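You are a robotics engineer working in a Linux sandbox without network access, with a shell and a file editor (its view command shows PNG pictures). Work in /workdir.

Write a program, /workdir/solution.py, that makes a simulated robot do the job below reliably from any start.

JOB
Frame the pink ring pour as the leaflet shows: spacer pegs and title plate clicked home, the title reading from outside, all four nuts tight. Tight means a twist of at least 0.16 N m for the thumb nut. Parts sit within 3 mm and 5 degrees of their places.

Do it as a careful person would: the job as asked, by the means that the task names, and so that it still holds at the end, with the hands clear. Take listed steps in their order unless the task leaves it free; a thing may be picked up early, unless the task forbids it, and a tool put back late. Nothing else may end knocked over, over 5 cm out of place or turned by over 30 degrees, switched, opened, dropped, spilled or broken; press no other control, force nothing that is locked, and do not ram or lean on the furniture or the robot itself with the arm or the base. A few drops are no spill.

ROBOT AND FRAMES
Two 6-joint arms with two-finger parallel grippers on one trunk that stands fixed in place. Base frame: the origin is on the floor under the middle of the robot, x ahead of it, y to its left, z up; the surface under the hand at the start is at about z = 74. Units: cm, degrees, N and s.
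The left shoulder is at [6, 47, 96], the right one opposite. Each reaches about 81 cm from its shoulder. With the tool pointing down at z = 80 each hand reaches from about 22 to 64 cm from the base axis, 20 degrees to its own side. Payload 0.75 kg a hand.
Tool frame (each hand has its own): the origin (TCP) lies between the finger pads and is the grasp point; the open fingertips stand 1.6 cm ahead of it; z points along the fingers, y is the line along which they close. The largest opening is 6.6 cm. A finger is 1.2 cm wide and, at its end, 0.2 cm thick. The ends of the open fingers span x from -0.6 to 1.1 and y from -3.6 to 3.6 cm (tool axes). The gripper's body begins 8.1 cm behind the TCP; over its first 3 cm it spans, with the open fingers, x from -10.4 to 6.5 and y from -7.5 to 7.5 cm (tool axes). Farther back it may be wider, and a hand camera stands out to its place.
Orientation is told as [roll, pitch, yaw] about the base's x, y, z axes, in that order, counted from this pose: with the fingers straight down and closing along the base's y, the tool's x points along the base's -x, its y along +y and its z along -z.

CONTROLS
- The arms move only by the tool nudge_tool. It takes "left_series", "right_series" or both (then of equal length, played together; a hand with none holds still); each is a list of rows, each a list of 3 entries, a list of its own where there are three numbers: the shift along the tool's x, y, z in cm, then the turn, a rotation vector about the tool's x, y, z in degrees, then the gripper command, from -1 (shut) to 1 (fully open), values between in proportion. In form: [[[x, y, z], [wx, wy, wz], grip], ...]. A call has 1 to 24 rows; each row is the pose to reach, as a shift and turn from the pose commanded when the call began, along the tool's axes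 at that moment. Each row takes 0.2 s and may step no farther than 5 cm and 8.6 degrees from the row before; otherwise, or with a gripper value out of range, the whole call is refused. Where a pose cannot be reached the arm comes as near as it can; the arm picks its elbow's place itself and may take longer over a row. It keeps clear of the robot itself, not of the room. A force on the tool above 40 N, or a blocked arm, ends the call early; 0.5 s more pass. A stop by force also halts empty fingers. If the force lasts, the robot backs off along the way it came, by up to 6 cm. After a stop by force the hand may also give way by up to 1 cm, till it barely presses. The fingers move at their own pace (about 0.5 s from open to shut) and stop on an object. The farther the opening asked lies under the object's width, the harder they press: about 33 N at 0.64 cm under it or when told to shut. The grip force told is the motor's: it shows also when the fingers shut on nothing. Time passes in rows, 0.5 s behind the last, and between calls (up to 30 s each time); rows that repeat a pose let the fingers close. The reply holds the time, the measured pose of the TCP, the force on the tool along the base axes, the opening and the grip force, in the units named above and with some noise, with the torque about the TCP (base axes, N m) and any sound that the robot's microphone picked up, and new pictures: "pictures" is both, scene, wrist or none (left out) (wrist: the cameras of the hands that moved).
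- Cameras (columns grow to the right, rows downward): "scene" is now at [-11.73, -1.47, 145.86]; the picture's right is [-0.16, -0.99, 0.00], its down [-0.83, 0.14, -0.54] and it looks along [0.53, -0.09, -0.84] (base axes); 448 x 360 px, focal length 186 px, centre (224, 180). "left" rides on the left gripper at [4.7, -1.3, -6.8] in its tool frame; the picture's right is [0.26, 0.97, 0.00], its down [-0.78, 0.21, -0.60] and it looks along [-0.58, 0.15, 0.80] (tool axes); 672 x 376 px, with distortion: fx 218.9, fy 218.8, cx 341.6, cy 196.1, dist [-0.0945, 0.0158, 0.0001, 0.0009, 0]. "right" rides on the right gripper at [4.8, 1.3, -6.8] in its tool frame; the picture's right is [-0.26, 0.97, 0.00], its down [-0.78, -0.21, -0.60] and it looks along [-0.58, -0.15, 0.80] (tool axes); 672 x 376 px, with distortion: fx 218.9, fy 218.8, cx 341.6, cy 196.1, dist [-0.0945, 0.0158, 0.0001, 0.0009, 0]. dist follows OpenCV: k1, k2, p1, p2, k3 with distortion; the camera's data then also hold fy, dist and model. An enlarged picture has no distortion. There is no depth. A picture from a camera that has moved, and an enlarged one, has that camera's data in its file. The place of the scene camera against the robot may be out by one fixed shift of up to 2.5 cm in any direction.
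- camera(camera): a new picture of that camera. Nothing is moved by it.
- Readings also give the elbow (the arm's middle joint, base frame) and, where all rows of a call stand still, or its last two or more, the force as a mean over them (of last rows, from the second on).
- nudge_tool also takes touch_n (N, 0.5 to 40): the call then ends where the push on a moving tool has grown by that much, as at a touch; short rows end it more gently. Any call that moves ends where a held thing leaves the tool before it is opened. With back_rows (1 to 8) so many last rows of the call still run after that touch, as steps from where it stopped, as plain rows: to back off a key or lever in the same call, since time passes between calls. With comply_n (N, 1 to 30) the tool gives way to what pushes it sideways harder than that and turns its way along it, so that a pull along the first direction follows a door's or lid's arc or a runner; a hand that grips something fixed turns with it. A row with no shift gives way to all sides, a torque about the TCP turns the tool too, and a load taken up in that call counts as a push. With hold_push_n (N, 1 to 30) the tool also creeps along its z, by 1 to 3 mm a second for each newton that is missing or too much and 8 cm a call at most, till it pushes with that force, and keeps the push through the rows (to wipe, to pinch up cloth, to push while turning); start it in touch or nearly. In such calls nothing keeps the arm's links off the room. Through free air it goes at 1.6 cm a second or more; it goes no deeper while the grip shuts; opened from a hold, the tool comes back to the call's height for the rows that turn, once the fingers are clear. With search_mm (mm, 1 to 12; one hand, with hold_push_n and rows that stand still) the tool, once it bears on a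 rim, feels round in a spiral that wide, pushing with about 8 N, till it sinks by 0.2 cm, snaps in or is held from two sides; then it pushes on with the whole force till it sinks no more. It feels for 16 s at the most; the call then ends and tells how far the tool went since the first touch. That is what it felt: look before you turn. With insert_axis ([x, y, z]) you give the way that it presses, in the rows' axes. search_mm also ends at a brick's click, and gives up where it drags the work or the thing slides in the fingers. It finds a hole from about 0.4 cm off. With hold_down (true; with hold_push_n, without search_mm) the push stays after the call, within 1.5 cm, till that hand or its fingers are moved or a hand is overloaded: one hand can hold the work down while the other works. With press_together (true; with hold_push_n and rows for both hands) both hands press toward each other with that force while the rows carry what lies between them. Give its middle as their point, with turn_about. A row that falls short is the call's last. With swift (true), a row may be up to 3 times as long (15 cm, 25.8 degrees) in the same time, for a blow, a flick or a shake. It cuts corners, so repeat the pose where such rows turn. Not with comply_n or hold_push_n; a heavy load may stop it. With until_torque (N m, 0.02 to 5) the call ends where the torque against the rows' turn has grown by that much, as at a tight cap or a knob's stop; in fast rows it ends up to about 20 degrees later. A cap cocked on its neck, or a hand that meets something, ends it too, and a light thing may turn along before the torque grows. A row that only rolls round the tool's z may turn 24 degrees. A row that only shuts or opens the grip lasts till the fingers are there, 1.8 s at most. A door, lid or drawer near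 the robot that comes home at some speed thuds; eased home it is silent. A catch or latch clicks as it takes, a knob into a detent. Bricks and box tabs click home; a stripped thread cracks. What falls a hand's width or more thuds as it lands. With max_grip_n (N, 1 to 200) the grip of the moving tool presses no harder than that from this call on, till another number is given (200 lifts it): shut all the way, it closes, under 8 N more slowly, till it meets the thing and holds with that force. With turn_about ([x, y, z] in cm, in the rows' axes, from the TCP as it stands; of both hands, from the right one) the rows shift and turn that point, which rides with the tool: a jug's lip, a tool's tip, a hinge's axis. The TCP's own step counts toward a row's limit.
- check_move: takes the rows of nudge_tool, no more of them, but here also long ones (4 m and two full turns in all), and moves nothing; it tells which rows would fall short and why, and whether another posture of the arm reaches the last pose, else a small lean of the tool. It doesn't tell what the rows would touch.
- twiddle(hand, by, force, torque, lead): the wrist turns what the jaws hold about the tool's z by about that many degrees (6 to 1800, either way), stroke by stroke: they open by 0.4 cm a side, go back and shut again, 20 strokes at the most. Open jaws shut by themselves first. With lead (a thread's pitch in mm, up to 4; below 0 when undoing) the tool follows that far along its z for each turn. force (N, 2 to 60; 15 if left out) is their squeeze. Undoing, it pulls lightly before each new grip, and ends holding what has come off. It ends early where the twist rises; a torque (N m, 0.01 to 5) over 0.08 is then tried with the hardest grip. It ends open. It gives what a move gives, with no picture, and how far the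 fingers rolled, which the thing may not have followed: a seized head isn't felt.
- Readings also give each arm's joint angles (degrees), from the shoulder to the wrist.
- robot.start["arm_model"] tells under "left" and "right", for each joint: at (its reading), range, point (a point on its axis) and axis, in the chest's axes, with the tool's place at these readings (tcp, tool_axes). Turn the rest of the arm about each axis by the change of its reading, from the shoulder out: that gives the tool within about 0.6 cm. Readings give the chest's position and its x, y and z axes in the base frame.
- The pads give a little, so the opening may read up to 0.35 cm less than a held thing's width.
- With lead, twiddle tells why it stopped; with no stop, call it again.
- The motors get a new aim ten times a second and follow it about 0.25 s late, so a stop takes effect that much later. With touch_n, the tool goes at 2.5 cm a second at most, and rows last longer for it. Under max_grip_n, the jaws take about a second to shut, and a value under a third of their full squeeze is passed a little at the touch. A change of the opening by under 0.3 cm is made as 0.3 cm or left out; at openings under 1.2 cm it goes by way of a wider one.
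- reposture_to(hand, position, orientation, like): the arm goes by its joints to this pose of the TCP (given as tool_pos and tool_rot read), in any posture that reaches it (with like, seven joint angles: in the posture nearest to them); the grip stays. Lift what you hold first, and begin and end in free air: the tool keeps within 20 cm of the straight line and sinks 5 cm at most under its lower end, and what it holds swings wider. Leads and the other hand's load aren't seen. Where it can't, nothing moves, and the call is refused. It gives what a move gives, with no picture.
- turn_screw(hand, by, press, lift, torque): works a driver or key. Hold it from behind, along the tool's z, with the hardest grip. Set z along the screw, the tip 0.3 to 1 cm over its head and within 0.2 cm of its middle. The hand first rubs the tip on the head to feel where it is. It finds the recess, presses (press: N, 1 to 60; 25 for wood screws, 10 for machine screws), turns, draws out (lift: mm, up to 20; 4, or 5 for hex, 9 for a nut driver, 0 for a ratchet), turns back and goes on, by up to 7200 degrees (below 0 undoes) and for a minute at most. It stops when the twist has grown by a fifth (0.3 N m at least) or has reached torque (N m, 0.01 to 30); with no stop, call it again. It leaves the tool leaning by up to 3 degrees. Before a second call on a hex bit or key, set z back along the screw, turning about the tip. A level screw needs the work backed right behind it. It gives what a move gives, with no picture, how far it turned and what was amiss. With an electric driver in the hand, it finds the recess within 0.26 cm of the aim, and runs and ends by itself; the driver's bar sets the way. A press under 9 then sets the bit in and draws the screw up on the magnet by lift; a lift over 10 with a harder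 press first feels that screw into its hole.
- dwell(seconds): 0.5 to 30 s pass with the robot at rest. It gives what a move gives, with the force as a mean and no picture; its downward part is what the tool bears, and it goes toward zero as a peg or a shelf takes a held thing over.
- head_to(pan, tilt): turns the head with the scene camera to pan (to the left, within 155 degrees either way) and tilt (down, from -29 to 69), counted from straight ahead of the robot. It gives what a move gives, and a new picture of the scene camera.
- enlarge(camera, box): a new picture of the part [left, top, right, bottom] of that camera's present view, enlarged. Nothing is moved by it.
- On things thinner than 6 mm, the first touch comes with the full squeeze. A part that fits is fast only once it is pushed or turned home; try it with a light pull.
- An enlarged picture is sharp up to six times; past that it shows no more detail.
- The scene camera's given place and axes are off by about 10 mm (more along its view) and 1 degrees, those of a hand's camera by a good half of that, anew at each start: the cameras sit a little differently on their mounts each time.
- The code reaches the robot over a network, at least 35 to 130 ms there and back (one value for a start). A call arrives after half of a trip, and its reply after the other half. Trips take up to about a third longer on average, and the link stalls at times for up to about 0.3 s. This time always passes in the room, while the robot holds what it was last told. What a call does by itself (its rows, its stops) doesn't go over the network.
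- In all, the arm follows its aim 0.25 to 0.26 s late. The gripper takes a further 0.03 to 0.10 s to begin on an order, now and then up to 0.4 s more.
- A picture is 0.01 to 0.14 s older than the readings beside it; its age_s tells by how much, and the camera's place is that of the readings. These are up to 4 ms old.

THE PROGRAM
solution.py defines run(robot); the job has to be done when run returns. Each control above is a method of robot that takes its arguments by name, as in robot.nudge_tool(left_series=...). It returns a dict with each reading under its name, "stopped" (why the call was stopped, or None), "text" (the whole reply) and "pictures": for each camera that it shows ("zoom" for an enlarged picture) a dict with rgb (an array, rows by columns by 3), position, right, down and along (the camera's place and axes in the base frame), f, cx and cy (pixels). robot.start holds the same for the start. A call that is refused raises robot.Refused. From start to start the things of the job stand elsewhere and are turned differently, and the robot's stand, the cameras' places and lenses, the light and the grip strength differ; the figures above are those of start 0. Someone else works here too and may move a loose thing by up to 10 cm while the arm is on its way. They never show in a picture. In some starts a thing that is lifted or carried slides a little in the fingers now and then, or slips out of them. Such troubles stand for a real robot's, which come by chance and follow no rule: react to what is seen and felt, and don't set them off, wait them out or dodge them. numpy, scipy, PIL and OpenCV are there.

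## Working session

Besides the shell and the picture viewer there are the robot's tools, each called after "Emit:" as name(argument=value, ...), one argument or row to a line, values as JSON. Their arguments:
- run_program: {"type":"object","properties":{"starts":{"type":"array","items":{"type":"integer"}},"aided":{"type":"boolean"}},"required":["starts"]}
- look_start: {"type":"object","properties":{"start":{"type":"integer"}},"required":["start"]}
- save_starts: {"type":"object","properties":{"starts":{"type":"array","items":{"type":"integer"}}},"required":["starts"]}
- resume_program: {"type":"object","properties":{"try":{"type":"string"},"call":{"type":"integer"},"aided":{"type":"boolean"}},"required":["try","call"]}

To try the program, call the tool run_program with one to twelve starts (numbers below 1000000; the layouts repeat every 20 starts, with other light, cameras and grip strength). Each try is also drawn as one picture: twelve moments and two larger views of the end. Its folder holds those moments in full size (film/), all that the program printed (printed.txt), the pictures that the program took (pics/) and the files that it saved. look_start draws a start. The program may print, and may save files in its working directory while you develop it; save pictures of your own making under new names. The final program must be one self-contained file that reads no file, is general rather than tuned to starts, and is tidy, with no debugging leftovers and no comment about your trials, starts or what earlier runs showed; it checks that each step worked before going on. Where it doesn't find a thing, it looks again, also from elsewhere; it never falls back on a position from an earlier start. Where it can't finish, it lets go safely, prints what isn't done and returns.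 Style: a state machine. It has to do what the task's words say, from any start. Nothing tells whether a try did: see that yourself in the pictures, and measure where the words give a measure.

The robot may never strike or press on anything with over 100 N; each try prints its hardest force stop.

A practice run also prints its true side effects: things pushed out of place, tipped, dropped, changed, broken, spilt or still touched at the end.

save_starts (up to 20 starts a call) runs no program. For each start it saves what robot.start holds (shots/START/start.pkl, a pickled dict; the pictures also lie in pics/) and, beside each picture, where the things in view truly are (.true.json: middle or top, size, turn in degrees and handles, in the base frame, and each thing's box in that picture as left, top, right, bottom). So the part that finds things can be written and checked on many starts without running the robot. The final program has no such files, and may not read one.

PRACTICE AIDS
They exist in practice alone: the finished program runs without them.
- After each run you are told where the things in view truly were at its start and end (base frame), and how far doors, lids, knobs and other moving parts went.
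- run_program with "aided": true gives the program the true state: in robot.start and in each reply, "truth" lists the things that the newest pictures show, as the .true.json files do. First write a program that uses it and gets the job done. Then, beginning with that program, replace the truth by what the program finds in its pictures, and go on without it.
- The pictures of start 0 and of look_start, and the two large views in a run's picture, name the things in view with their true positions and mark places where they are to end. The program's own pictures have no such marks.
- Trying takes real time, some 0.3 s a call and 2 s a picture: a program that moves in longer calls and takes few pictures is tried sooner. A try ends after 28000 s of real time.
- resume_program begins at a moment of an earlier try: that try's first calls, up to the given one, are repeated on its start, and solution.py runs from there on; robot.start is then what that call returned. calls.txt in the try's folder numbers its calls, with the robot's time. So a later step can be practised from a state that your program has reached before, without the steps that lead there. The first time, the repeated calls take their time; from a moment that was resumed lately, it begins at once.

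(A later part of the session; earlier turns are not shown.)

```bash
cd /workdir; for s in 8 2 0 6; do echo "--- $s"; grep -E '^(==|[a-z_]+: )' runs/034_start$s/out.txt | tr '\n' ';' | sed 's/== #//g' | cut -c1-3500; echo; done
```

```text
--- 8
0 0s prepare;51 88s survey;54 88s choose;54 88s take;64 103s insert;86 135s verify;88 135s choose;88 135s take;98 149s insert;114 174s verify;116 174s choose;116 174s take;127 190s insert;142 214s verify;144 214s choose;144 214s take;153 228s insert;173 258s verify;175 258s choose;175 258s take_painting;190 286s insert;215 317s verify;219 329s choose;219 329s take;228 345s insert;252 382s verify;254 382s choose;254 382s make_room;258 388s turn_frame;275 416s choose;275 416s take;286 438s insert;302 460s verify;304 460s choose;304 460s take;take: the right arm was stopped: stopped in row 3 (right hand): the held thing left the tool; the commanded pose is now the measured one;313 475s recover;317 479s survey;321 482s choose;321 482s take;329 497s insert;353 545s verify;355 545s take;364 562s insert;380 597s insert;400 632s verify;402 632s take;411 644s insert;425 660s insert;444 695s insert;463 720s verify;465 720s choose;465 720s make_room;469 725s turn_frame;492 764s choose;492 764s take;503 785s insert;516 803s verify;518 803s choose;518 803s take;531 822s insert;547 849s verify;549 849s fasten;fasten: the rows must be a list of 1 to 24 entries;569 891s recover;572 895s verify;576 902s take;586 915s insert;604 941s verify;606 941s fasten;fasten: the rows must be a list of 1 to 24 entries;619 968s recover;622 972s verify;626 978s fasten;fasten: the rows must be a list of 1 to 24 entries;638 998s recover;641 1002s verify;645 1008s fasten;fasten: the rows must be a list of 1 to 24 entries;657 1028s recover;660 1032s verify;664 1039s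 fasten;fasten: the rows must be a list of 1 to 24 entries;676 1060s recover;679 1064s verify;683 1070s fasten;fasten: the rows must be a list of 1 to 24 entries;694 1091s recover;697 1095s verify;701 1102s fasten;fasten: the rows must be a list of 1 to 24 entries;712 1120s recover;715 1124s verify;719 1131s fasten;fasten: the rows must be a list of 1 to 24 entries;731 1150s recover;734 1154s verify;738 1161s take;747 1171s insert;insert: the right arm was stopped: stopped in row 21 (right hand): the held thing left the tool; the commanded pose is now the measured one;756 1185s recover;760 1190s verify;764 1197s fasten;780 1217s verify;783 1219s choose;783 1219s make_room;787 1224s turn_frame;801 1250s turn_frame;turn_frame: the frame is not to be seen;813 1271s recover;816 1283s survey;821 1289s choose;821 1289s take;830 1304s insert;841 1324s verify;843 1324s fasten;fasten: the fingers lost the thumb nut;859 1358s recover;862 1362s verify;866 1369s take;876 1382s insert;889 1404s verify;891 1404s fasten;fasten: the rows must be a list of 1 to 24 entries;904 1430s recover;907 1434s verify;911 1441s fasten;fasten: the rows must be a list of 1 to 24 entries;922 1460s recover;925 1464s verify;929 1471s fasten;fasten: the rows must be a list of 1 to 24 entries;940 1489s recover;943 1494s verify;947 1500s fasten;fasten: the rows must be a list of 1 to 24 entries;959 1522s recover;962 1526s verify;966 1532s fasten;fasten: the fingers lost the thumb nut;977 1552s recover;980 1556s verify;984 1563s take;994 1576s insert;insert: the frame is not to be seen;997 1580s recover;recover: the right arm was stopped: stopped in row 11 (right hand): the force on the tool passed its limit at 43 N (the readings are from after the stop); the commanded pose is now the measured one;1000 1593s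 recover;recover: the right arm was stopped: stopped in row 6 (right hand): the force on the tool passed its limit at 46 N (the readings are fr

--- 2
0 0s prepare;52 94s survey;55 94s choose;55 94s take;64 112s insert;84 142s verify;86 142s choose;86 142s take;96 160s insert;111 185s verify;113 185s choose;113 185s take;123 201s insert;139 228s verify;141 228s choose;141 228s take;141 228s relay;166 266s take;177 286s insert;199 320s verify;201 320s choose;201 320s take_painting;216 353s insert;241 386s verify;245 398s choose;245 398s take;255 417s insert;264 431s insert;276 446s insert;insert: the drilled rail does not go in;284 455s recover;294 472s survey;298 476s choose;298 476s take;306 492s insert;312 501s insert;331 528s verify;333 528s choose;333 528s make_room;337 533s turn_frame;353 560s turn_frame;turn_frame: the left arm was stopped: out of reach;371 599s recover;375 605s survey;survey: the frame is not to be seen;379 609s recover;380 614s survey;survey: the frame is not to be seen;383 614s recover;384 619s survey;survey: the frame is not to be seen;387 619s recover;388 623s survey;survey: the frame is not to be seen;391 623s recover;392 628s survey;survey: the frame is not to be seen;395 628s recover;396 633s survey;survey: the frame is not to be seen;399 633s recover;400 638s survey;survey: the frame is not to be seen;403 638s recover;404 642s survey;survey: the frame is not to be seen;407 642s recover;408 647s survey;survey: the frame is not to be seen;411 647s recover;412 651s survey;survey: the frame is not to be seen;415 651s recover;416 656s survey;survey: the frame is not to be seen;419 656s recover;420 660s survey;survey: the frame is not to be seen;423 660s recover;424 666s survey;survey: the frame is not to be seen;427 666s recover;428 670s survey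;survey: the frame is not to be seen;431 670s recover;432 675s survey;survey: the frame is not to be seen;435 675s recover;436 680s survey;survey: the frame is not to be seen;439 680s recover;440 684s survey;survey: the frame is not to be seen;443 684s recover;444 690s survey;survey: the frame is not to be seen;447 690s recover;448 694s survey;survey: the frame is not to be seen;451 694s recover;452 699s survey;survey: the frame is not to be seen;456 700s recover;457 705s survey;survey: the frame is not to be seen;460 705s recover;461 710s survey;survey: the frame is not to be seen;464 710s recover;465 715s survey;survey: the frame is not to be seen;468 715s recover;469 720s survey;survey: the frame is not to be seen;472 720s recover;473 724s survey;survey: the frame is not to be seen;476 724s recover;477 729s survey;survey: the frame is not to be seen;480 729s recover;481 734s survey;survey: the frame is not to be seen;484 734s recover;485 738s survey;survey: the frame is not to be seen;488 738s recover;489 743s survey;survey: the frame is not to be seen;492 743s recover;493 748s survey;survey: the frame is not to be seen;496 748s recover;497 752s survey;survey: the frame is not to be seen;501 754s recover;502 759s survey;survey: the frame is not to be seen;505 759s recover;506 764s survey;survey: the frame is not to be seen;509 764s recover;510 769s survey;survey: the frame is not to be seen;513 769s recover;514 773s survey;survey: the frame is not to be seen;517 773s recover;518 778s survey;survey: the frame is not to be seen;521 778s recover;522 783s survey;survey: the frame is not to be seen;525 783s recover;526 788s survey;survey: the frame is not to be seen;

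--- 0
0 0s prepare;53 92s survey;56 92s choose;56 92s take;69 114s insert;84 137s verify;86 137s choose;86 137s take;95 150s insert;117 182s verify;119 182s choose;119 182s take;119 182s relay;140 216s take;150 234s insert;167 261s verify;169 261s choose;169 261s take;169 261s relay;188 291s take;199 310s insert;218 339s verify;220 339s choose;220 339s take_painting;236 373s insert;261 406s verify;verify: the left arm was stopped: out of reach;262 406s recover;263 407s verify;verify: the left arm was stopped: out of reach;264 408s recover;265 409s verify;verify: the left arm was stopped: out of reach;266 410s recover;267 411s verify;verify: the left arm was stopped: out of reach;268 412s recover;269 413s verify;273 427s choose;273 427s take;281 439s insert;301 469s verify;303 469s choose;303 469s make_room;307 473s turn_frame;325 501s choose;325 501s take;334 514s insert;344 527s insert;352 536s insert;insert: the lower rail does not go in;360 545s recover;371 561s survey;375 564s choose;375 564s take;383 578s insert;394 592s insert;401 599s insert;insert: the lower rail does not go in;408 607s recover;419 622s survey;423 625s choose;423 625s take;433 642s insert;440 651s insert;448 660s insert;insert: the lower rail does not go in;461 675s recover;471 690s survey;475 693s choose;475 693s take;484 708s insert;496 723s insert;511 744s verify;513 744s choose;513 744s take;522 758s insert;540 793s verify;542 793s choose;542 793s make_room;546 798s turn_frame;turn_frame: the frame is not to be seen;559 820s recover;562 829s survey;566 834s choose;566 834s take;575 849s insert;592 872s verify;594 872s choose;594 872s take;607 890s insert;621 913s verify;623 913s fasten;fasten: the rows must be a list of 1 to 24 entries;647 969s recover;650 973s verify;654 980s take;664 992s insert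;676 1012s verify;678 1012s fasten;fasten: the rows must be a list of 1 to 24 entries;691 1040s recover;694 1044s verify;698 1051s fasten;fasten: the rows must be a list of 1 to 24 entries;710 1073s recover;713 1077s verify;717 1084s fasten;fasten: the rows must be a list of 1 to 24 entries;728 1105s recover;731 1109s verify;735 1116s fasten;fasten: the rows must be a list of 1 to 24 entries;747 1138s recover;750 1143s verify;754 1149s fasten;fasten: the rows must be a list of 1 to 24 entries;766 1171s recover;769 1175s verify;773 1182s fasten;788 1206s verify;791 1210s choose;791 1210s take;803 1226s insert;813 1244s verify;815 1244s fasten;fasten: the rows must be a list of 1 to 24 entries;836 1289s recover;839 1293s verify;843 1300s fasten;fasten: the rows must be a list of 1 to 24 entries;855 1320s recover;858 1324s verify;862 1331s fasten;fasten: the rows must be a list of 1 to 24 entries;874 1351s recover;877 1355s verify;881 1362s fasten;fasten: the rows must be a list of 1 to 24 entries;892 1381s recover;895 1385s verify;899 1392s fasten;fasten: the rows must be a list of 1 to 24 entries;911 1414s recover;914 1418s verify;918 1424s fasten;fasten: the rows must be a list of 1 to 24 entries;930 1445s recover;933 1449s verify;937 1455s fasten;fasten: the rows must be a list of 1 to 24 entries;949 1475s recover;952 1479s verify;956 1486s take;966 1498s insert;981 1520s verify;983 1520s fasten;fasten: the rows must be a list of 1 to 24 entries;996 1547s recover;999 1551s verify;1003 1558s fasten;1018 1581s verify;1021 1585s choose;1021 1585s make_room;1025 1590s turn_frame;turn_frame: the frame is not to be seen;1037 1618s recover;1040 1631s survey;1044 1636s choose;10

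--- 6
0 0s prepare;50 91s survey;53 91s choose;53 91s take;63 109s insert;83 140s verify;85 140s choose;85 140s take;99 165s insert;121 198s verify;123 198s choose;123 198s take;123 198s relay;relay: the left arm was stopped: out of reach;129 215s recover;130 216s survey;135 223s choose;135 223s take;135 223s relay;relay: the left arm was stopped: out of reach;140 238s recover;141 239s survey;146 246s choose;146 246s take;146 246s relay;174 287s take;184 305s insert;198 328s verify;200 328s choose;200 328s take;200 328s relay;relay: the left arm was stopped: out of reach;206 345s recover;207 346s survey;212 353s choose;212 353s take;212 353s relay;relay: the left arm was stopped: out of reach;217 367s recover;218 368s survey;223 375s choose;223 375s take;223 375s relay;relay: the left arm was stopped: out of reach;228 390s recover;229 390s survey;234 397s choose;234 397s take;234 397s relay;relay: the left arm was stopped: out of reach;239 412s recover;240 413s survey;245 419s choose;245 419s take;245 419s relay;relay: the left arm was stopped: out of reach;250 434s recover;251 435s survey;256 442s choose;256 442s take;256 442s relay;relay: the left arm was stopped: out of reach;261 456s recover;262 457s survey;267 464s choose;267 464s take;267 464s relay;relay: the left arm was stopped: out of reach;272 478s recover;273 479s survey;278 486s choose;278 486s take;278 486s relay;relay: the left arm was stopped: out of reach;286 504s recover;287 505s survey;292 512s choose;292 512s take;292 512s relay;relay: the left arm was stopped: out of reach;297 526s recover;298 527s survey;303 534s choose;303 534s take;303 534s relay;relay: the left arm was stopped: out of reach;308 548s recover;309 549s survey;314 556s choose;314 556s take;314 556s relay;relay: the left arm was stopped: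 out of reach;319 570s recover;320 571s survey;325 578s choose;325 578s take;325 578s relay;relay: the left arm was stopped: out of reach;330 593s recover;331 593s survey;336 600s choose;336 600s take;336 600s relay;relay: the spacer peg is not where it was seen;342 611s recover;345 616s survey;349 619s choose;349 619s take;349 619s relay;relay: the left arm was stopped: out of reach;354 634s recover;358 639s survey;363 646s choose;363 646s take;363 646s relay;393 692s take;404 712s insert;419 736s verify;421 736s choose;421 736s take_painting;436 770s insert;456 796s verify;verify: the left arm was stopped: out of reach;457 797s recover;458 798s verify;verify: the left arm was stopped: out of reach;459 799s recover;460 800s verify;verify: the left arm was stopped: out of reach;461 801s recover;462 802s verify;466 817s choose;466 817s take;474 829s insert;495 860s verify;497 860s choose;497 860s make_room;523 897s make_room;527 901s turn_frame;541 924s turn_frame;556 941s turn_frame;turn_frame: the fingers do not get down round the rail;562 956s recover;566 962s survey;570 967s choose;570 967s take;578 981s insert;590 997s insert;596 1004s insert;insert: the lower rail does not go in;602 1011s recover;612 1026s survey;616 1030s choose;616 1030s take;625 1046s insert;647 1088s verify;649 1088s choose;649 1088s take;658 1103s insert;673 1128s verify;675 1128s choose;675 1128s make_room;680 1136s turn_frame;700 1168s choose;700 1168s take;709 1184s insert;729 1211s verify;731 1211s choose;731 1211s take;740 1225s insert;749 1242s verify;751 1242s fasten;fasten: the rows must be a list of 1 to 24 entries;775 1298s recover;778 1302s verify;782 1309s fasten;fasten: the rows must 
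```

```bash
cd /workdir && for s in 8 2 0 6; do ls -l --time-style=full-iso runs/034_start$s/ck_0000* runs/034_start$s/out.txt | awk '{print $7,$9}'; done; ls runs/034_start8 | head -20; grep -v '^  frame\|^==' runs/034_start8/out.txt | sed -n 1,140p | cut -c1-220
```

```text
12:23:01.833087301 runs/034_start8/ck_0000_prepare.pkl
13:51:28.083853294 runs/034_start8/out.txt
12:23:01.705690388 runs/034_start2/ck_0000_prepare.pkl
12:51:30.806121498 runs/034_start2/out.txt
12:23:00.885666467 runs/034_start0/ck_0000_prepare.pkl
14:02:50.970238300 runs/034_start0/out.txt
12:23:00.876359978 runs/034_start6/ck_0000_prepare.pkl
13:44:42.277797811 runs/034_start6/out.txt
calls.txt
ck_0000_prepare.pkl
ck_0051_survey.pkl
ck_0054_choose.pkl
ck_0054_take.pkl
ck_0064_insert.pkl
ck_0086_verify.pkl
ck_0088_choose.pkl
ck_0088_take.pkl
ck_0098_insert.pkl
ck_0114_verify.pkl
ck_0116_choose.pkl
ck_0116_take.pkl
ck_0127_insert.pkl
ck_0142_verify.pkl
ck_0144_choose.pkl
ck_0144_take.pkl
ck_0153_insert.pkl
ck_0173_verify.pkl
ck_0175_choose.pkl
  learned left 9 offsets [-1.14 -0.12  0.05  2.46 -0.26  1.6 ] back [47.15  4.03 75.64  0.23  0.  ]
  learned right 9 offsets [ 0.21  0.15  0.23 -1.99  0.46  0.08] back [46.84  3.72 75.6  -0.11  0.  ]
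  survey 1.4s picture [49.8 27.2 -0.1]; upper rail [ 48.8 -29.1  -0.1]; upper rail [ 48.8 -17.9  -0.1]; drilled rail [ 48.8 -23.5  -0.1]; lower rail [ 48.8 -12.3  -0.1]; spacer peg [33.2 42.6 -0.2]; spacer peg [32.7 28.4
  plan 0.4s back [46.84  3.72 75.6  -0.09  0.  ] seat 2 stay True
  examine spacer peg #57 q 0.95 [38.8  40.12 76.06 -0.63  0.2 ] (was [39.35 40.39 76.   -0.22  0.  ]) 0.1s
  grasp left #63 tip [38.81 40.01 75.44] miss [-0.   -0.12  0.03] rot [-0.38  0.23 -0.27] F [-0.6  0.3  2.2] w 2.44
  held #67 [  0.21   0.02   0.94  24.   178.19   2.28] w 2.44
    bring #68 h 1.54 -> 1.33 F [-2.5  4.5  1.6]
  lineup 0.94 #78 tip [42.57  7.97 76.74] miss [ 0.01 -0.04 -0.32] rot [ 0.   -0.05  0.06] F [-2.6  1.7  0.4] w 2.44
    bring #79 h 0.40 -> 0.67 F [-4.   4.6  6.3]
    #83 130s nudge_tool: heard: snap
  examine spacer peg #88 q 0.99 [42.61  7.98 76.52 -0.13  0.22] (was [42.62  7.97 76.46 -0.14  0.02]) 0.2s
  measured #88 spacer peg [-0.01  0.01  0.06  0.01  0.24] fast True
  plan 0.4s back [46.86  3.71 75.6  -0.14  0.  ] seat 1 stay True
  examine spacer peg #91 q 0.96 [29.36 35.11 76.08 -0.44  0.17] (was [29.53 35.23 76.   -0.22  0.  ]) 0.2s
  grasp left #97 tip [29.3  35.14 75.51] miss [-0.06  0.03  0.07] rot [ 0.03  0.19 -0.07] F [-0.4  0.1  2.2] w 2.44
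  held #102 [  0.31   0.02   1.03  66.16 159.32   4.54] w 2.44
    bring #103 h 1.35 -> 1.45 F [-7.7  7.3  1.5]
  lineup 0.80 #106 tip [51.15  8.03 76.7 ] miss [-0.02  0.05  0.05] rot [0.15 0.18 0.22] F [-0.4  0.8  1.5] w 2.44
    bring #107 h 0.40 -> 0.78 F [0.1 0.8 3.3]
    #111 169s nudge_tool: heard: snap
  examine spacer peg #116 q 0.99 [50.93  8.19 76.53  0.57  0.58] (was [50.91  8.18 76.46  0.62  0.18]) 0.1s
  measured #116 spacer peg [ 0.01  0.01  0.07 -0.05  0.4 ] fast True
  plan 0.3s back [46.71  3.89 75.6   0.62  0.  ] seat 3 stay True
  examine spacer peg #119 q 0.97 [32.31 28.26 76.06 -0.5   0.32] (was [32.7  28.42 76.   -0.22  0.  ]) 0.2s
  grasp left #126 tip [32.28 28.13 75.47] miss [-0.03 -0.13  0.04] rot [-0.19 -0.13 -0.18] F [ 0.6 -0.2  1.1] w 2.46
  held #131 [   0.3    -0.      0.97 -164.55  -68.     12.79] w 2.46
    bring #132 h 1.66 -> 1.93 F [-6.7  6.9  1.2]
  lineup 0.74 #135 tip [42.54 -0.5  76.58] miss [-0.01  0.06 -0.26] rot [-0.19  0.56  0.21] F [ 4.5 -6.7  0.8] w 2.46
    bring #136 h 0.40 -> 0.60 F [-4.2  5.7  1.9]
    #139 209s nudge_tool: heard: snap
  examine spacer peg #144 q 0.98 [42.38 -0.21 76.54  0.2   0.58] (was [42.38 -0.24 76.44  0.1   0.2 ]) 0.2s
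  measured #144 spacer peg [-0.    0.03  0.09  0.1   0.42] fast True
  plan 0.2s back [46.62  4.02 75.6   0.1   0.  ] seat 0 stay True
  examine spacer peg #147 q 0.90 [33.08 42.71 75.46 -0.52  0.18] (was [33.16 42.61 76.   -0.22  0.  ]) 0.2s
  grasp left #152 tip [33.12 42.78 74.98] miss [0.04 0.07 0.03] rot [ 0.23 -0.17  0.14] F [0.2 1.6 2.5] w 2.44
  held #157 [   0.01    0.01    1.2  -113.89 -113.88   22.95] w 2.44
    bring #158 h 1.54 -> 1.53 F [-6.4  6.8  1.5]
  lineup 0.81 #165 tip [50.81 -0.14 76.78] miss [-0.04  0.01  0.09] rot [0.17 0.29 0.46] F [-0.1  1.5  3.2] w 2.44
    bring #166 h 0.40 -> 0.81 F [-3.3  4.   6.2]
    #170 253s nudge_tool: heard: snap
  examine spacer peg #175 q 0.95 [50.83 -0.21 76.53  0.01  1.75] (was [50.94 -0.27 76.39  0.2   0.08]) 0.2s
  measured #175 spacer peg [-0.1   0.05  0.14 -0.19  1.8 ] fast True
  examine picture #177 q 0.96 [49.82 27.3  76.86 -0.09  0.23] (was [49.85 27.22 76.87 -0.08  0.05]) 0.0s
  held #193 [  0.2   -0.82   6.53 -90.88   0.6    0.12] w 1.73
    bring #194 h 3.94 -> 3.76 F [-5.4  1.8  0.4]
  lineup 1.37 #204 tip [46.78  8.11 82.09] miss [ 0.04  0.06 -0.02] rot [-0.11  0.73  0.03] F [-0.9  0.7  0.1] w 1.73
    bring #205 h 0.00 -> 0.34 F [-5.1  0.6  2.9]
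  examine picture #219 q 0.99 [46.64  3.94 76.47  0.54  0.49] (was [46.65  3.94 76.43  0.11  0.09]) 0.0s
  measured #219 picture [-0.01  0.    0.04  0.42  0.48] fast False
  plan 0.2s back [46.65  3.94 75.6   0.11  0.  ] seat 5 stay True
  examine drilled rail #222 q 0.71 [ 48.62 -23.55  74.41   0.01   0.03] (was [ 48.77 -23.51  74.43  -0.13   0.13]) 0.0s
  grasp right #227 tip [ 46.05 -23.68  76.22] miss [-0.06 -0.13  0.02] rot [ 0.02  0.04 -0.06] F [-2.8 -0.6  3.2] w 2.37
  held #232 [ -2.29  -0.     3.54   0.98 179.59  -0.03] w 2.37
    bring #233 h 4.60 -> 4.81 F [-5.8 -9.7 -1.5]
  lineup 3.66 #242 tip [36.8   1.46 81.25] miss [ 0.    0.04 -0.39] rot [0.04 0.12 0.16] F [-4.2 -5.9 -0.4] w 2.37
    bring #243 h 3.10 -> 3.49 F [ 1.3 -0.1  9.1]
    bring #244 h 2.89 -> 3.48 F [ 3.   2.3 10.8]
    bring #246 h 2.32 -> 2.24 F [-2.7 -5.1  1.7]
    bring #247 h 1.64 -> 1.53 F [-1.4 -2.1  1.2]
    bring #248 h 0.93 -> 1.01 F [ 0.1 -1.8  2.3]
    bring #249 h 0.41 -> 0.46 F [ 0.2 -2.2  1.1]
    bring #250 h -0.14 -> -0.07 F [-1.8 -5.1  3.5]
  measured #254 drilled rail [ 0.08 -0.07 -0.1  -0.12  0.46] fast False
  plan 0.8s back [ 45.     1.23  75.6  -90.11   0.  ] seat 6 stay False
  survey 1.0s upper rail [ 48.8 -29.1  -0.1]; upper rail [ 48.8 -17.9  -0.1]; lower rail [ 48.8 -12.3  -0.1]; thumb nut [31.4 -6.8 -0.2]; thumb nut [ 29.3 -26.8  -0.2]; thumb nut [ 39.5 -34.6  -0.2]; thumb nut [ 30.1 -34
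  grip 0.1s left [-9.8   2.5   1.75] n 34/34
  grasp left #266 tip [36.94  6.48 77.36] miss [0.06 0.05 0.15] rot [0.12 0.02 0.  ] F [ 0.1 -1.4  5.5] w 2.37
  plan 0.8s back [ 45.06   1.07  75.6  -88.96   0.  ] seat 6 stay True
  examine lower rail #279 q 0.75 [ 48.72 -12.36  74.43  -0.02   0.12] (was [ 48.81 -12.28  74.44  -0.08   0.27]) 0.0s
  grasp right #285 tip [ 46.28 -12.32  76.11] miss [0.06 0.04 0.08] rot [0.45 0.28 0.03] F [-0.1  1.6  4.3] w 2.32
  held #289 [ -2.15  -0.03   3.32   0.21 179.8    0.3 ] w 2.32
    bring #290 h 4.68 -> 4.56 F [2.2 0.3 1.3]
  lineup 4.09 #293 tip [42.71 -8.79 81.37] miss [-0.02 -0.01 -0.09] rot [ 0.3   0.37 -0.04] F [ 0.  -0.4  0.8] w 2.32
    bring #294 h 3.10 -> 3.22 F [1.  0.  1.1]
    bring #295 h 2.62 -> 2.70 F [-0.6 -0.1  2. ]
    bring #296 h 2.10 -> 2.16 F [-0.4  0.4  1.3]
    bring #297 h 1.56 -> 1.58 F [0.8 0.4 1.8]
    bring #298 h 0.98 -> 1.08 F [1.1 0.5 1.2]
    bring #299 h 0.48 -> 0.53 F [-1.5 -1.4  2.1]
    bring #300 h -0.07 -> 0.06 F [0.9 0.3 1.8]
  measured #304 lower rail [-0.06 -0.01 -0.05 -0.04  0.05] fast False
  plan 1.5s back [ 45.     1.01  75.6  -89.03   0.  ] seat 7 stay True
  examine upper rail #306 q 0.78 [ 48.62 -29.18  74.35  -0.     0.2 ] (was [ 48.76 -29.11  74.42  -0.14   0.32]) 0.0s
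  grasp right #312 tip [ 46.06 -29.34  76.04] miss [-0.07 -0.16 -0.  ] rot [-0.37  0.14  0.14] F [-3.8 -1.6  2.4] w 2.30
    #313 475s nudge_tool: stopped in row 3 (right hand): the held thing left the tool; the commanded pose is now the measured one
take: the right arm was stopped: stopped in row 3 (right hand): the held thing left the tool; the commanded pose is now the measured one
  survey 1.0s upper rail [ 48.5 -29.3   0.6]; upper rail [ 48.8 -17.9  -0.1]; thumb nut [ 29.3 -26.8  -0.2]; thumb nut [31.4 -6.8 -0.2]; thumb nut [ 30.1 -34.6  -0.2]; thumb nut [ 39.3 -34.6  -0.2]; title plate [ 31.   1
  plan 1.5s back [ 45.02   1.08  75.6  -89.1    0.  ] seat 7 stay True
  examine upper rail #323 q 0.79 [ 48.38 -29.38  74.35   0.65   0.21] (was [ 48.53 -29.34  74.41   0.57   0.49]) 0.0s
  grasp right #328 tip [ 45.9  -29.49  76.17] miss [ 0.01 -0.08  0.06] rot [-0.13  0.16 -0.11] F [2.7 2.1 6.7] w 2.30
  held #333 [ -2.16  -0.01   3.49   0.89 179.82  -0.22] w 2.30
    bring #334 h 3.27 -> 3.35 F [0.8 0.9 0.6]
  lineup 2.37 #338 tip [35.16 -1.47 79.92] miss [-0.07 -0.01 -0.13] rot [ 0.07  0.07 -0.23] F [1.  1.1 1.6] w 2.30
    bring #339 h 1.67 -> 1.70 F [1.6 0.8 1.1]
    bring #340 h 1.10 -> 1.23 F [-1.7 -3.1  3. ]
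    bring #341 h 0.63 -> 0.96 F [ 0.  -1.7  3.7]
    bring #342 h 0.36 -> 0.74 F [ 1.2 -0.2  3.4]
    bring #344 h -0.10 -> 0.48 F [-2.1 -4.3  8.3]
    bring #346 h -0.13 -> 0.47 F [-2.9 -6.5  7.5]
    bring #348 h -0.15 -> 0.44 F [ 0.2 -1.4 10.1]
    bring #350 h -0.17 -> 0.42 F [ 1.9  0.9 10.2]
  measured #355 upper rail [-0.16  0.02  0.73  0.39  4.35] fast False
  examine upper rail #358 q 0.90 [ 35.32   1.15  76.44 -88.99   4.38] (was [ 35.31   1.25  76.38 -89.01   4.66]) 0.1s
  grasp left #363 tip [35.21  5.51 78.62] miss [-0.    0.02 -0.16] rot [-0.48  0.22 -0.16] F [-1.9  4.4  2.2] w 2.32
  held #367 [ -4.34   0.05   3.67  -0.25 179.57  -0.88] w 2.30
    bring #368 h 2.92 -> 2.66 F [-3.4  6.   0.2]
  lineup 2.68 #369 tip [34.98  5.5  80.45] miss [-0.03 -0.04 -0.24] rot [-0.09  0.19 -0.05] F [-1.5  2.   0.6] w 2.30
    bring #370 h 1.67 -> 1.66 F [0.7 0.  3.3]
    bring #371 h 1.06 -> 1.48 F [ 2.4 -1.1 10.8]
    bring #373 h 0.30 -> 0.80 F [-0.2  2.6 11. ]
    bring #375 h 0.18 -> 0.78 F [-2.5  5.8 11.3]
    bring #377 h 0.16 -> 0.77 F [-1.4  3.4 11.7]
    bring #379 h 0.14 -> 0.74 F [ 1.5  0.2 13.7]
  held #383 [  -4.08    0.05    3.86    0.3  -176.42    1.31] w 2.30
    bring #384 h 2.95 -> 2.59 F [ 5.2 -6.5 -4. ]
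  lineup 2.61 #389 tip [34.86  5.63 80.26] miss [ 0.   -0.   -0.34] rot [-0.32  0.01 -0.16] F [ 2.7 -5.  -2.4] w 2.30
    bring #390 h 1.67 -> 1.45 F [-0.3 -0.6  1.1]
    bring #391 h 0.85 -> 0.84 F [0.1 0.4 2.9]
    bring #392 h 0.24 -> 0.22 F [-0.5  0.8  2.3]
    bring #393 h -0.38 -> 0.19 F [-0.9  2.5 12.2]
    bring #395 h -0.40 -> 0.19 F [-2.9  4.9 12. ]
    bring #397 h -0.40 -> 0.17 F [-1.   1.  12.8]
  measured #402 upper rail [0.12 0.06 0.71 0.22 4.39] fast False
  examine upper rail #404 q 0.96 [ 35.16   0.93  76.41 -88.89   4.54] (was [ 35.13   0.96  76.41 -88.9    4.52]) 0.1s
  grasp left #410 tip [35.06  3.44 77.88] miss [-0.02 -0.14 -0.26] rot [-0.46 -0.21 -0.08] F [ 2.  -1.4  4.8] w 2.32
  held #414 [  -2.09    0.01    3.32    0.03 -179.8    -0.43] w 2.32
    bring #415 h 2.96 -> 2.63 F [-2.5  4.6  0.1]
  lineup 2.42 #424 tip [35.02  3.48 79.79] miss [ 0.02  0.   -0.53] rot [ 0.02 -0.57  0.25] F [ 1.7 -1.4  0.2] w 2.32
    bring #425 h 1.67 -> 2.14 F [-2.   5.2 11.2]
  held #428 [ -2.1    0.03   3.37   0.03 179.8   -0.2 ] w 2.32
    bring #429 h 2.92 -> 2.61 F [-3.9  6.1  0.2]
  lineup 2.44 #434 tip [34.98  3.46 79.86] miss [ 0.03 -0.01 -0.48] rot [ 0.09 -0.07  0.02] F [-1.4  2.  -0.4] w 2.32
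    bring #435 h 1.67 -> 1.40 F [-0.9  0.2  1.2]
    bring #436 h 0.80 -> 0.86 F [-0.8 -0.3  3.9]
    bring #437 h 0.26 -> 0.80 F [-0.8  1.9 12.7]
    bring #439 h 0.20 -> 0.80 F [-2.3  3.3 13.1]
    bring #441 h 0.19 -> 0.79 F [-4.1  6.3 10.7]
    bring #443 h 0.15 -> 0.75 F [-3.1  1.  13.5]
  held #447 [  -1.92    0.05    3.35   -0.31 -175.97    0.52] w 2.30
```

```bash
cd /workdir && grep -v '^==' runs/034_start8/out.txt | awk '/#447/{f=1} f' | grep -v '^  frame' | sed -n 1,150p | cut -c1-200
```

```text
  held #447 [  -1.92    0.05    3.35   -0.31 -175.97    0.52] w 2.30
    bring #448 h 3.13 -> 2.82 F [ 4.4 -7.6 -3.6]
  lineup 2.67 #458 tip [34.88  3.56 79.9 ] miss [-0.03 -0.05 -0.28] rot [-0.47 -0.29  0.12] F [-1.7  2.4  0. ] w 2.30
    bring #459 h 1.67 -> 1.40 F [-2.5  2.7  1.8]
    bring #460 h 0.80 -> 0.51 F [ 0.8 -1.1  1.5]
    bring #461 h -0.09 -> 0.15 F [-2.1  3.8 10.5]
  measured #465 upper rail [0.07 0.01 0.   0.47 0.61] fast False
  plan 0.8s back [ 46.65  -3.81  75.6  179.89   0.  ] seat 8 stay False
  survey 1.0s upper rail [ 48.8 -17.9  -0.1]; thumb nut [ 39.5 -34.6  -0.2]; thumb nut [ 30.1 -34.6  -0.2]; thumb nut [31.4 -6.8 -0.2]; thumb nut [ 29.3 -26.8  -0.2]; title plate [ 31.   11.  177.6]
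  grip 0.2s left [ 2.5  -9.8   1.75] n 44/44
  grasp left #483 tip [35.12 -1.6  77.06] miss [-0.02 -0.1  -0.1 ] rot [-0.34 -0.36 -0.59] F [-6.4  5.4  6.6] w 2.32
  plan 0.8s back [  46.88   -4.24   75.6  -178.89    0.  ] seat 8 stay True
  examine upper rail #496 q 0.76 [ 48.72 -17.97  74.37   0.     0.18] (was [ 48.8  -17.93  74.43  -0.09   0.22]) 0.0s
  grasp right #502 tip [ 46.2  -17.97  76.16] miss [-0.03  0.   -0.07] rot [ 0.6   0.23 -0.11] F [-5.  -3.2  1.5] w 2.32
  held #506 [ -2.18  -0.03   3.33   0.6  179.82   0.62] w 2.32
    bring #507 h 3.46 -> 3.40 F [-5.8 -5.1  0. ]
  lineup 2.70 #509 tip [ 44.9  -13.98  79.98] miss [ 0.03 -0.02 -0.07] rot [-0.34 -0.55  0.1 ] F [-0.1  0.   1.3] w 2.32
    bring #510 h 1.67 -> 1.73 F [-0.4  0.1  0.2]
    bring #511 h 1.13 -> 1.21 F [0.6 2.  1.4]
    bring #512 h 0.61 -> 0.66 F [-0.4  0.7  2. ]
    bring #513 h 0.06 -> 0.22 F [0.2 0.8 0.1]
    bring #514 h -0.38 -> -0.05 F [-3.5 -1.8  5.1]
  measured #518 upper rail [ 0.03  0.01  0.03 -0.01  0.66] fast False
  plan 1.1s back [  47.04   -4.16   75.6  -178.48    0.  ] seat 11 stay True
  examine thumb nut #521 q 0.87 [ 39.86 -35.6   75.34   2.77  18.57] (was [ 39.46 -34.61  75.7   -0.22   0.  ]) 0.2s
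  examine thumb nut #524 q 0.84 [ 39.82 -35.64  75.19   2.69  17.63] (was [ 39.86 -35.6   75.34   2.77  18.57]) 0.2s
  grasp right #530 tip [ 39.74 -35.27  74.51] miss [-0.07 -0.13  0.05] rot [-0.22  0.11  0.37] F [-4.6 -1.3  2.1] w 1.86
  held #535 [   0.12   -0.03    0.9  -126.72 -127.47   -2.55] w 1.86
    bring #536 h 1.99 -> 2.06 F [-4.  -4.3  0.3]
  lineup 1.09 #543 tip [ 37.35 -14.21  80.  ] miss [-0.01 -0.02 -0.25] rot [-0.23  0.19 -0.02] F [1.3 2.3 2. ] w 1.86
    bring #544 h 0.45 -> 0.49 F [0.1 0.5 5.2]
  examine thumb nut #549 q 0.84 [  37.42  -14.18   80.12 -177.47    1.57] (was [  37.47  -14.22   79.59 -178.31    0.07]) 0.2s
  measured #549 thumb nut [ 0.04 -0.05  0.53  0.84  1.55] fast False
  grasp right #556 tip [ 37.22 -14.45  79.1 ] miss [-0.07 -0.04 -0.1 ] rot [-0.06 -0.21 -0.2 ] F [-1.5 -1.7  2.5] w 1.75
    roll #557 152 j6 152 z 80.67 w 1.75 
    roll #559 -304 j6 -151 z 80.57 w 3.15 
    roll #561 304 j6 151 z 80.49 w 1.82 
    roll #563 -304 j6 -152 z 80.47 w 3.08 
    roll #565 304 j6 151 z 80.41 w 1.84 
    roll #567 -304 j6 -151 z 80.39 w 3.06 
fasten: the rows must be a list of 1 to 24 entries
  examine thumb nut #576 q 0.86 [  37.52  -14.6    79.9  -176.86    1.24] (was [  36.79  -14.63   79.56 -177.53    0.02]) 0.2s
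  measured #576 thumb nut [-0.73 -0.    0.34  0.67  1.26] fast False
  examine thumb nut #579 q 0.93 [  37.49  -14.59   79.92 -176.6     0.72] (was [  37.52  -14.6    79.9  -176.86    1.24]) 0.2s
  grasp right #585 tip [ 37.28 -14.57  79.03] miss [0.03 0.03 0.13] rot [0.09 0.08 0.21] F [-1.1 -1.5  2.6] w 1.75
  held #589 [  -0.01   -0.04    0.79 -179.37   -0.26    2.53] w 1.75
    bring #590 h 1.65 -> 1.19 F [ 5.7  7.2 -8.2]
  lineup 1.21 #600 tip [ 36.72 -14.8   79.99] miss [ 0.05  0.07 -0.44] rot [ 0.33 -0.24  0.1 ] F [ 2.2  3.5 -7.3] w 1.75
    bring #601 h 0.45 -> 0.27 F [-3.5 -3.   4.7]
  examine thumb nut #606 q 0.89 [  36.83  -14.87   79.86 -177.97    1.64] (was [  36.83  -14.84   79.57 -178.11    0.09]) 0.2s
  measured #606 thumb nut [0.   0.03 0.29 0.14 1.65] fast False
  grasp right #614 tip [ 36.66 -15.    78.84] miss [0.   0.02 0.03] rot [-0.21  0.08 -0.09] F [0.  0.6 4.5] w 1.86
    roll #615 152 j6 151 z 80.40 w 1.86 
    roll #617 -303 j6 -151 z 80.22 w 3.06 
fasten: the rows must be a list of 1 to 24 entries
  examine thumb nut #626 q 0.91 [  36.87  -14.9    79.8  -179.46    1.87] (was [  36.88  -14.88   79.53 -178.08    0.25]) 0.2s
  measured #626 thumb nut [ 0.    0.02  0.27 -1.38  1.67] fast False
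  grasp right #633 tip [ 36.73 -15.03  78.73] miss [0.02 0.03 0.08] rot [-0.1   0.12 -0.21] F [0.7 0.2 4.6] w 1.86
    roll #634 152 j6 151 z 80.25 w 1.86 
    roll #636 -304 j6 -151 z 80.16 w 3.06 
fasten: the rows must be a list of 1 to 24 entries
  examine thumb nut #645 q 0.92 [  36.95  -15.03   79.77 -177.76    2.95] (was [  36.96  -15.01   79.59 -177.69    0.17]) 0.2s
  measured #645 thumb nut [ 0.01  0.01  0.17 -0.07  2.78] fast False
  grasp right #652 tip [ 36.79 -15.14  78.86] miss [0.   0.05 0.03] rot [ 0.2  -0.14 -0.22] F [0.1 0.  4.3] w 1.75
    roll #653 152 j6 152 z 80.41 w 1.75 
    roll #655 -304 j6 -151 z 80.22 w 3.15 
fasten: the rows must be a list of 1 to 24 entries
  examine thumb nut #664 q 0.91 [  37.    -15.1    79.73 -177.51    2.44] (was [  36.98  -15.06   79.54 -177.64    0.22]) 0.2s
  measured #664 thumb nut [-0.01  0.04  0.18  0.13  2.27] fast False
  grasp right #671 tip [ 36.84 -15.19  78.81] miss [0.03 0.05 0.07] rot [ 0.22  0.13 -0.08] F [-0.2  0.8  4.4] w 1.86
    roll #672 152 j6 152 z 80.37 w 1.86 
    roll #674 -304 j6 -151 z 80.16 w 3.06 
fasten: the rows must be a list of 1 to 24 entries
  examine thumb nut #683 q 0.97 [  37.02  -15.16   79.69 -178.85    1.75] (was [  37.01  -15.14   79.56 -177.37    0.21]) 0.1s
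  measured #683 thumb nut [-0.01  0.02  0.14 -1.48  1.6 ] fast False
  grasp right #689 tip [ 36.87 -15.27  78.92] miss [ 0.04  0.04 -0.02] rot [-0.16 -0.01 -0.05] F [-0.3 -0.1  4.5] w 1.86
    roll #690 152 j6 152 z 80.49 w 1.86 
    roll #692 -304 j6 -152 z 80.30 w 3.06 
fasten: the rows must be a list of 1 to 24 entries
  examine thumb nut #701 q 0.97 [  37.04  -15.16   79.66 -178.57    0.76] (was [  37.03  -15.13   79.56 -177.34    0.23]) 0.1s
  measured #701 thumb nut [-0.01  0.03  0.1  -1.23  0.52] fast False
  grasp right #707 tip [ 36.8  -15.33  78.94] miss [-0.06 -0.02  0.03] rot [-0.02  0.04 -0.15] F [0.  0.8 5.2] w 1.75
    roll #708 152 j6 151 z 80.51 w 1.75 
    roll #710 -304 j6 -151 z 80.23 w 3.15 
fasten: the rows must be a list of 1 to 24 entries
  examine thumb nut #719 q 0.98 [  37.07  -15.24   79.63 -176.49    1.19] (was [  37.05  -15.19   79.56 -177.21    0.22]) 0.1s
  measured #719 thumb nut [-0.02  0.06  0.07  0.72  1.03] fast False
  grasp right #726 tip [ 36.89 -15.36  78.84] miss [ 0.02  0.   -0.02] rot [-0.23  0.08 -0.16] F [-0.7  0.7  3.7] w 1.86
    roll #727 152 j6 152 z 80.38 w 1.86 
    roll #729 -304 j6 -151 z 80.26 w 3.06 
fasten: the rows must be a list of 1 to 24 entries
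  examine thumb nut #738 q 1.00 [  37.13  -15.35   79.59 -176.83    1.47] (was [  37.13  -15.35   79.55 -176.75    0.24]) 0.1s
  measured #738 thumb nut [-0.    0.01  0.04 -0.08  1.33] fast False
  examine thumb nut #741 q 0.97 [  37.13  -15.39   79.59 -175.84    0.61] (was [  37.13  -15.35   79.59 -176.83    1.47]) 0.1s
  grasp right #746 tip [ 36.95 -15.56  78.8 ] miss [-0.02  0.02 -0.06] rot [-0.12  0.12  0.1 ] F [ 0.  -2.6  3.1] w 1.84
  held #750 [  -0.17   -0.05    0.99 -164.42  -68.25    1.86] w 1.75
    bring #751 h 1.65 -> 1.10 F [ 5.1  3.9 -6.8]
  lineup 1.03 #754 tip [ 37.27 -15.61  80.  ] miss [ 0.    0.01 -0.62] rot [ 0.07 -0.12 -0.07] F [ 3.4  1.9 -5.5] w 1.75
    bring #755 h 0.45 -> 0.02 F [-3.  -1.2 -0.8]
    #756 1185s nudge_tool: stopped in row 21 (right hand): the held thing left the tool; the commanded pose is now the measured one
insert: the right arm was stopped: stopped in row 21 (right hand): the held thing left the tool; the commanded pose is now the measured one
  examine thumb nut #764 q 1.00 [  37.73  -15.78   79.53 -176.24    0.99] (was [  37.69  -15.75   79.6  -175.22    0.15]) 0.1s
  measured #764 thumb nut [-0.04  0.03 -0.06 -1.02  0.85] fast False
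  grasp right #771 tip [ 37.57 -15.93  78.75] miss [ 0.05  0.   -0.19] rot [ 0.38  0.01 -0.24] F [-1.9 -1.4  2.4] w 1.86
    #772 1208s nudge_tool: stopped in row 3 (right hand): the torque grew by the amount asked; the commanded pose is now the measured one
    roll #772 152 j6 18 z 80.34 w 1.75 stopped in row 3 (right hand): the torque grew by the amount asked; the commanded pose is now the measured one
    roll #774 -1 j6 17 z 80.34 w 3.15 
    #776 1212s nudge_tool: stopped in row 3 (right hand): the torque grew by the amount asked; the commanded pose is now the measured one
    roll #776 70 j6 21 z 80.34 w 1.77 stopped in row 3 (right hand): the torque grew by the amount asked; the commanded pose is now the measured one
  examine thumb nut #783 q 1.00 [  37.73  -15.84   79.56 -175.73    1.03] (was [  37.69  -15.81   79.56 -175.28    0.17]) 0.1s
  measured #783 thumb nut [-0.04  0.04 -0.   -0.44  0.99] fast True
  plan 0.8s back [47.17 -0.85 75.6  59.89  0.  ] seat 10 stay False
  survey 0.4s thumb nut [ 30.3 -34.6  -0.2]; thumb nut [31.4 -6.8 -0.2]; thumb nut [ 29.3 -26.8  -0.2]; title plate [ 31.   11.  177.6]
  grip 0.2s left [ 9.8  -4.5   1.75] n 40/56
  grasp left #794 tip [36.6  -1.55 77.55] miss [ 0.02  0.02 -0.17] rot [-0.39  0.35  0.29] F [-0.7  0.   4.6] w 2.32
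  grip 0.2s left [2.5  9.8  1.75] n 20/20
  grasp left #809 tip [39.18  6.66 77.3 ] miss [ 0.01  0.04 -0.12] rot [-0.11 -0.01  0.26] F [-3.9  3.6  3.5] w 2.32
turn_frame: the frame is not to be seen
  survey 0.9s thumb nut [31.4 -6.8 -0.2]; thumb nut [ 30.1 -34.6  -0.2]; thumb nut [ 29.3 -26.8  -0.2]; title plate [ 31.   11.  177.6]
  plan 0.8s back [47.12 -0.4  75.6  62.57  0.  ] seat 10 stay True
  examine thumb nut #824 q 0.92 [31.44 -6.81 75.73 -0.35  1.56] (was [31.37 -6.78 75.7  -0.22  0.  ]) 0.1s
  grasp right #829 tip [31.29 -6.93 74.91] miss [0.01 0.04 0.01] rot [ 0.04 -0.1   0.16] F [1.1 0.3 6.6] w 1.86
  held #833 [   0.02   -0.04    0.8    69.02 -165.89   -1.29] w 1.86
    bring #834 h 1.96 -> 2.03 F [-3.7 -6.   1.2]
  lineup 1.38 #836 tip [33.67 -4.05 80.2 ] miss [-0.05  0.03  0.06] rot [-0.03  0.38 -0.06] F [-0.3 -0.8  0.9] w 1.86
    bring #837 h 0.45 -> 0.98 F [ 0.8  0.1 11.7]
  examine thumb nut #843 q 0.92 [33.89 -3.96 80.16 60.91  1.38] (was [33.88 -3.99 79.65 61.44  0.33]) 0.1s
  measured #843 thumb nut [ 0.03  0.01  0.51 -0.54  1.47] fast False
  grasp right #851 tip [33.75 -4.15 79.18] miss [0.01 0.05 0.13] rot [ 0.07 -0.06  0.09] F [-1.8 -1.8  3.4] w 1.89
    roll #852 152 j6 151 z 80.72 w 1.89 
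    roll #854 -303 j6 -151 z 80.22 w 3.08 
    roll #856 303 j6 151 z 80.15 w 1.77 
    roll #858 -304 j6 -151 z 80.22 w 3.20 
fasten: the fingers lost the thumb nut
  examine thumb nut #866 q 0.78 [32.81 -3.5  80.07 57.38  4.19] (was [32.35 -3.44 79.69 60.08  0.13]) 0.2s
  measured #866 thumb nut [ 0.17 -0.43  0.38 -2.69  4.31] fast False
  examine thumb nut #869 q 0.88 [32.79 -3.5  80.03 56.32  1.35] (was [32.81 -3.5  80.07 57.38  4.19]) 0.2s
  grasp right #875 tip [32.5  -3.43 79.18] miss [-0.06  0.05  0.05] rot [ 0.11 -0.06  0.05] F [-2.2 -2.4  4.9] w 1.84
  held #879 [  -0.15   -0.03    0.8   -89.41 -154.93    1.25] w 1.75
    bring #880 h 1.65 -> 0.98 F [ 5.   8.1 -7.3]
  lineup 0.86 #885 tip [32.59 -4.33 79.73] miss [-0.03 -0.04 -0.79] rot [ 0.16  0.6  -0.11] F [ 3.1  4.5 -7.3] w 1.75
    bring #886 h 0.45 -> 0.38 F [-1.8 -3.9  4.9]
  examine thumb nut #891 q 0.83 [32.62 -3.89 80.   59.99  1.21] (was [32.61 -3.86 79.67 60.14  0.3 ]) 0.2s
  measured #891 thumb nut [-0.02 -0.02  0.33 -0.16  1.33] fast False
  grasp right #899 tip [32.44 -4.17 78.88] miss [-0.03 -0.1  -0.07] rot [-0.28 -0.01  0.11] F [-3.6 -4.1  3.1] w 1.84
    roll #900 152 j6 151 z 80.44 w 1.75 
    roll #902 -303 j6 -151 z 80.26 w 3.06 
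fasten: the rows must be a list of 1 to 24 entries
  examine thumb nut #911 q 0.84 [32.7  -3.97 79.97 56.86  1.81] (was [32.7  -3.98 79.68 60.25  0.21]) 0.1s
  measured #911 thumb nut [ 0.01 -0.    0.3  -3.38  1.78] fast False
```

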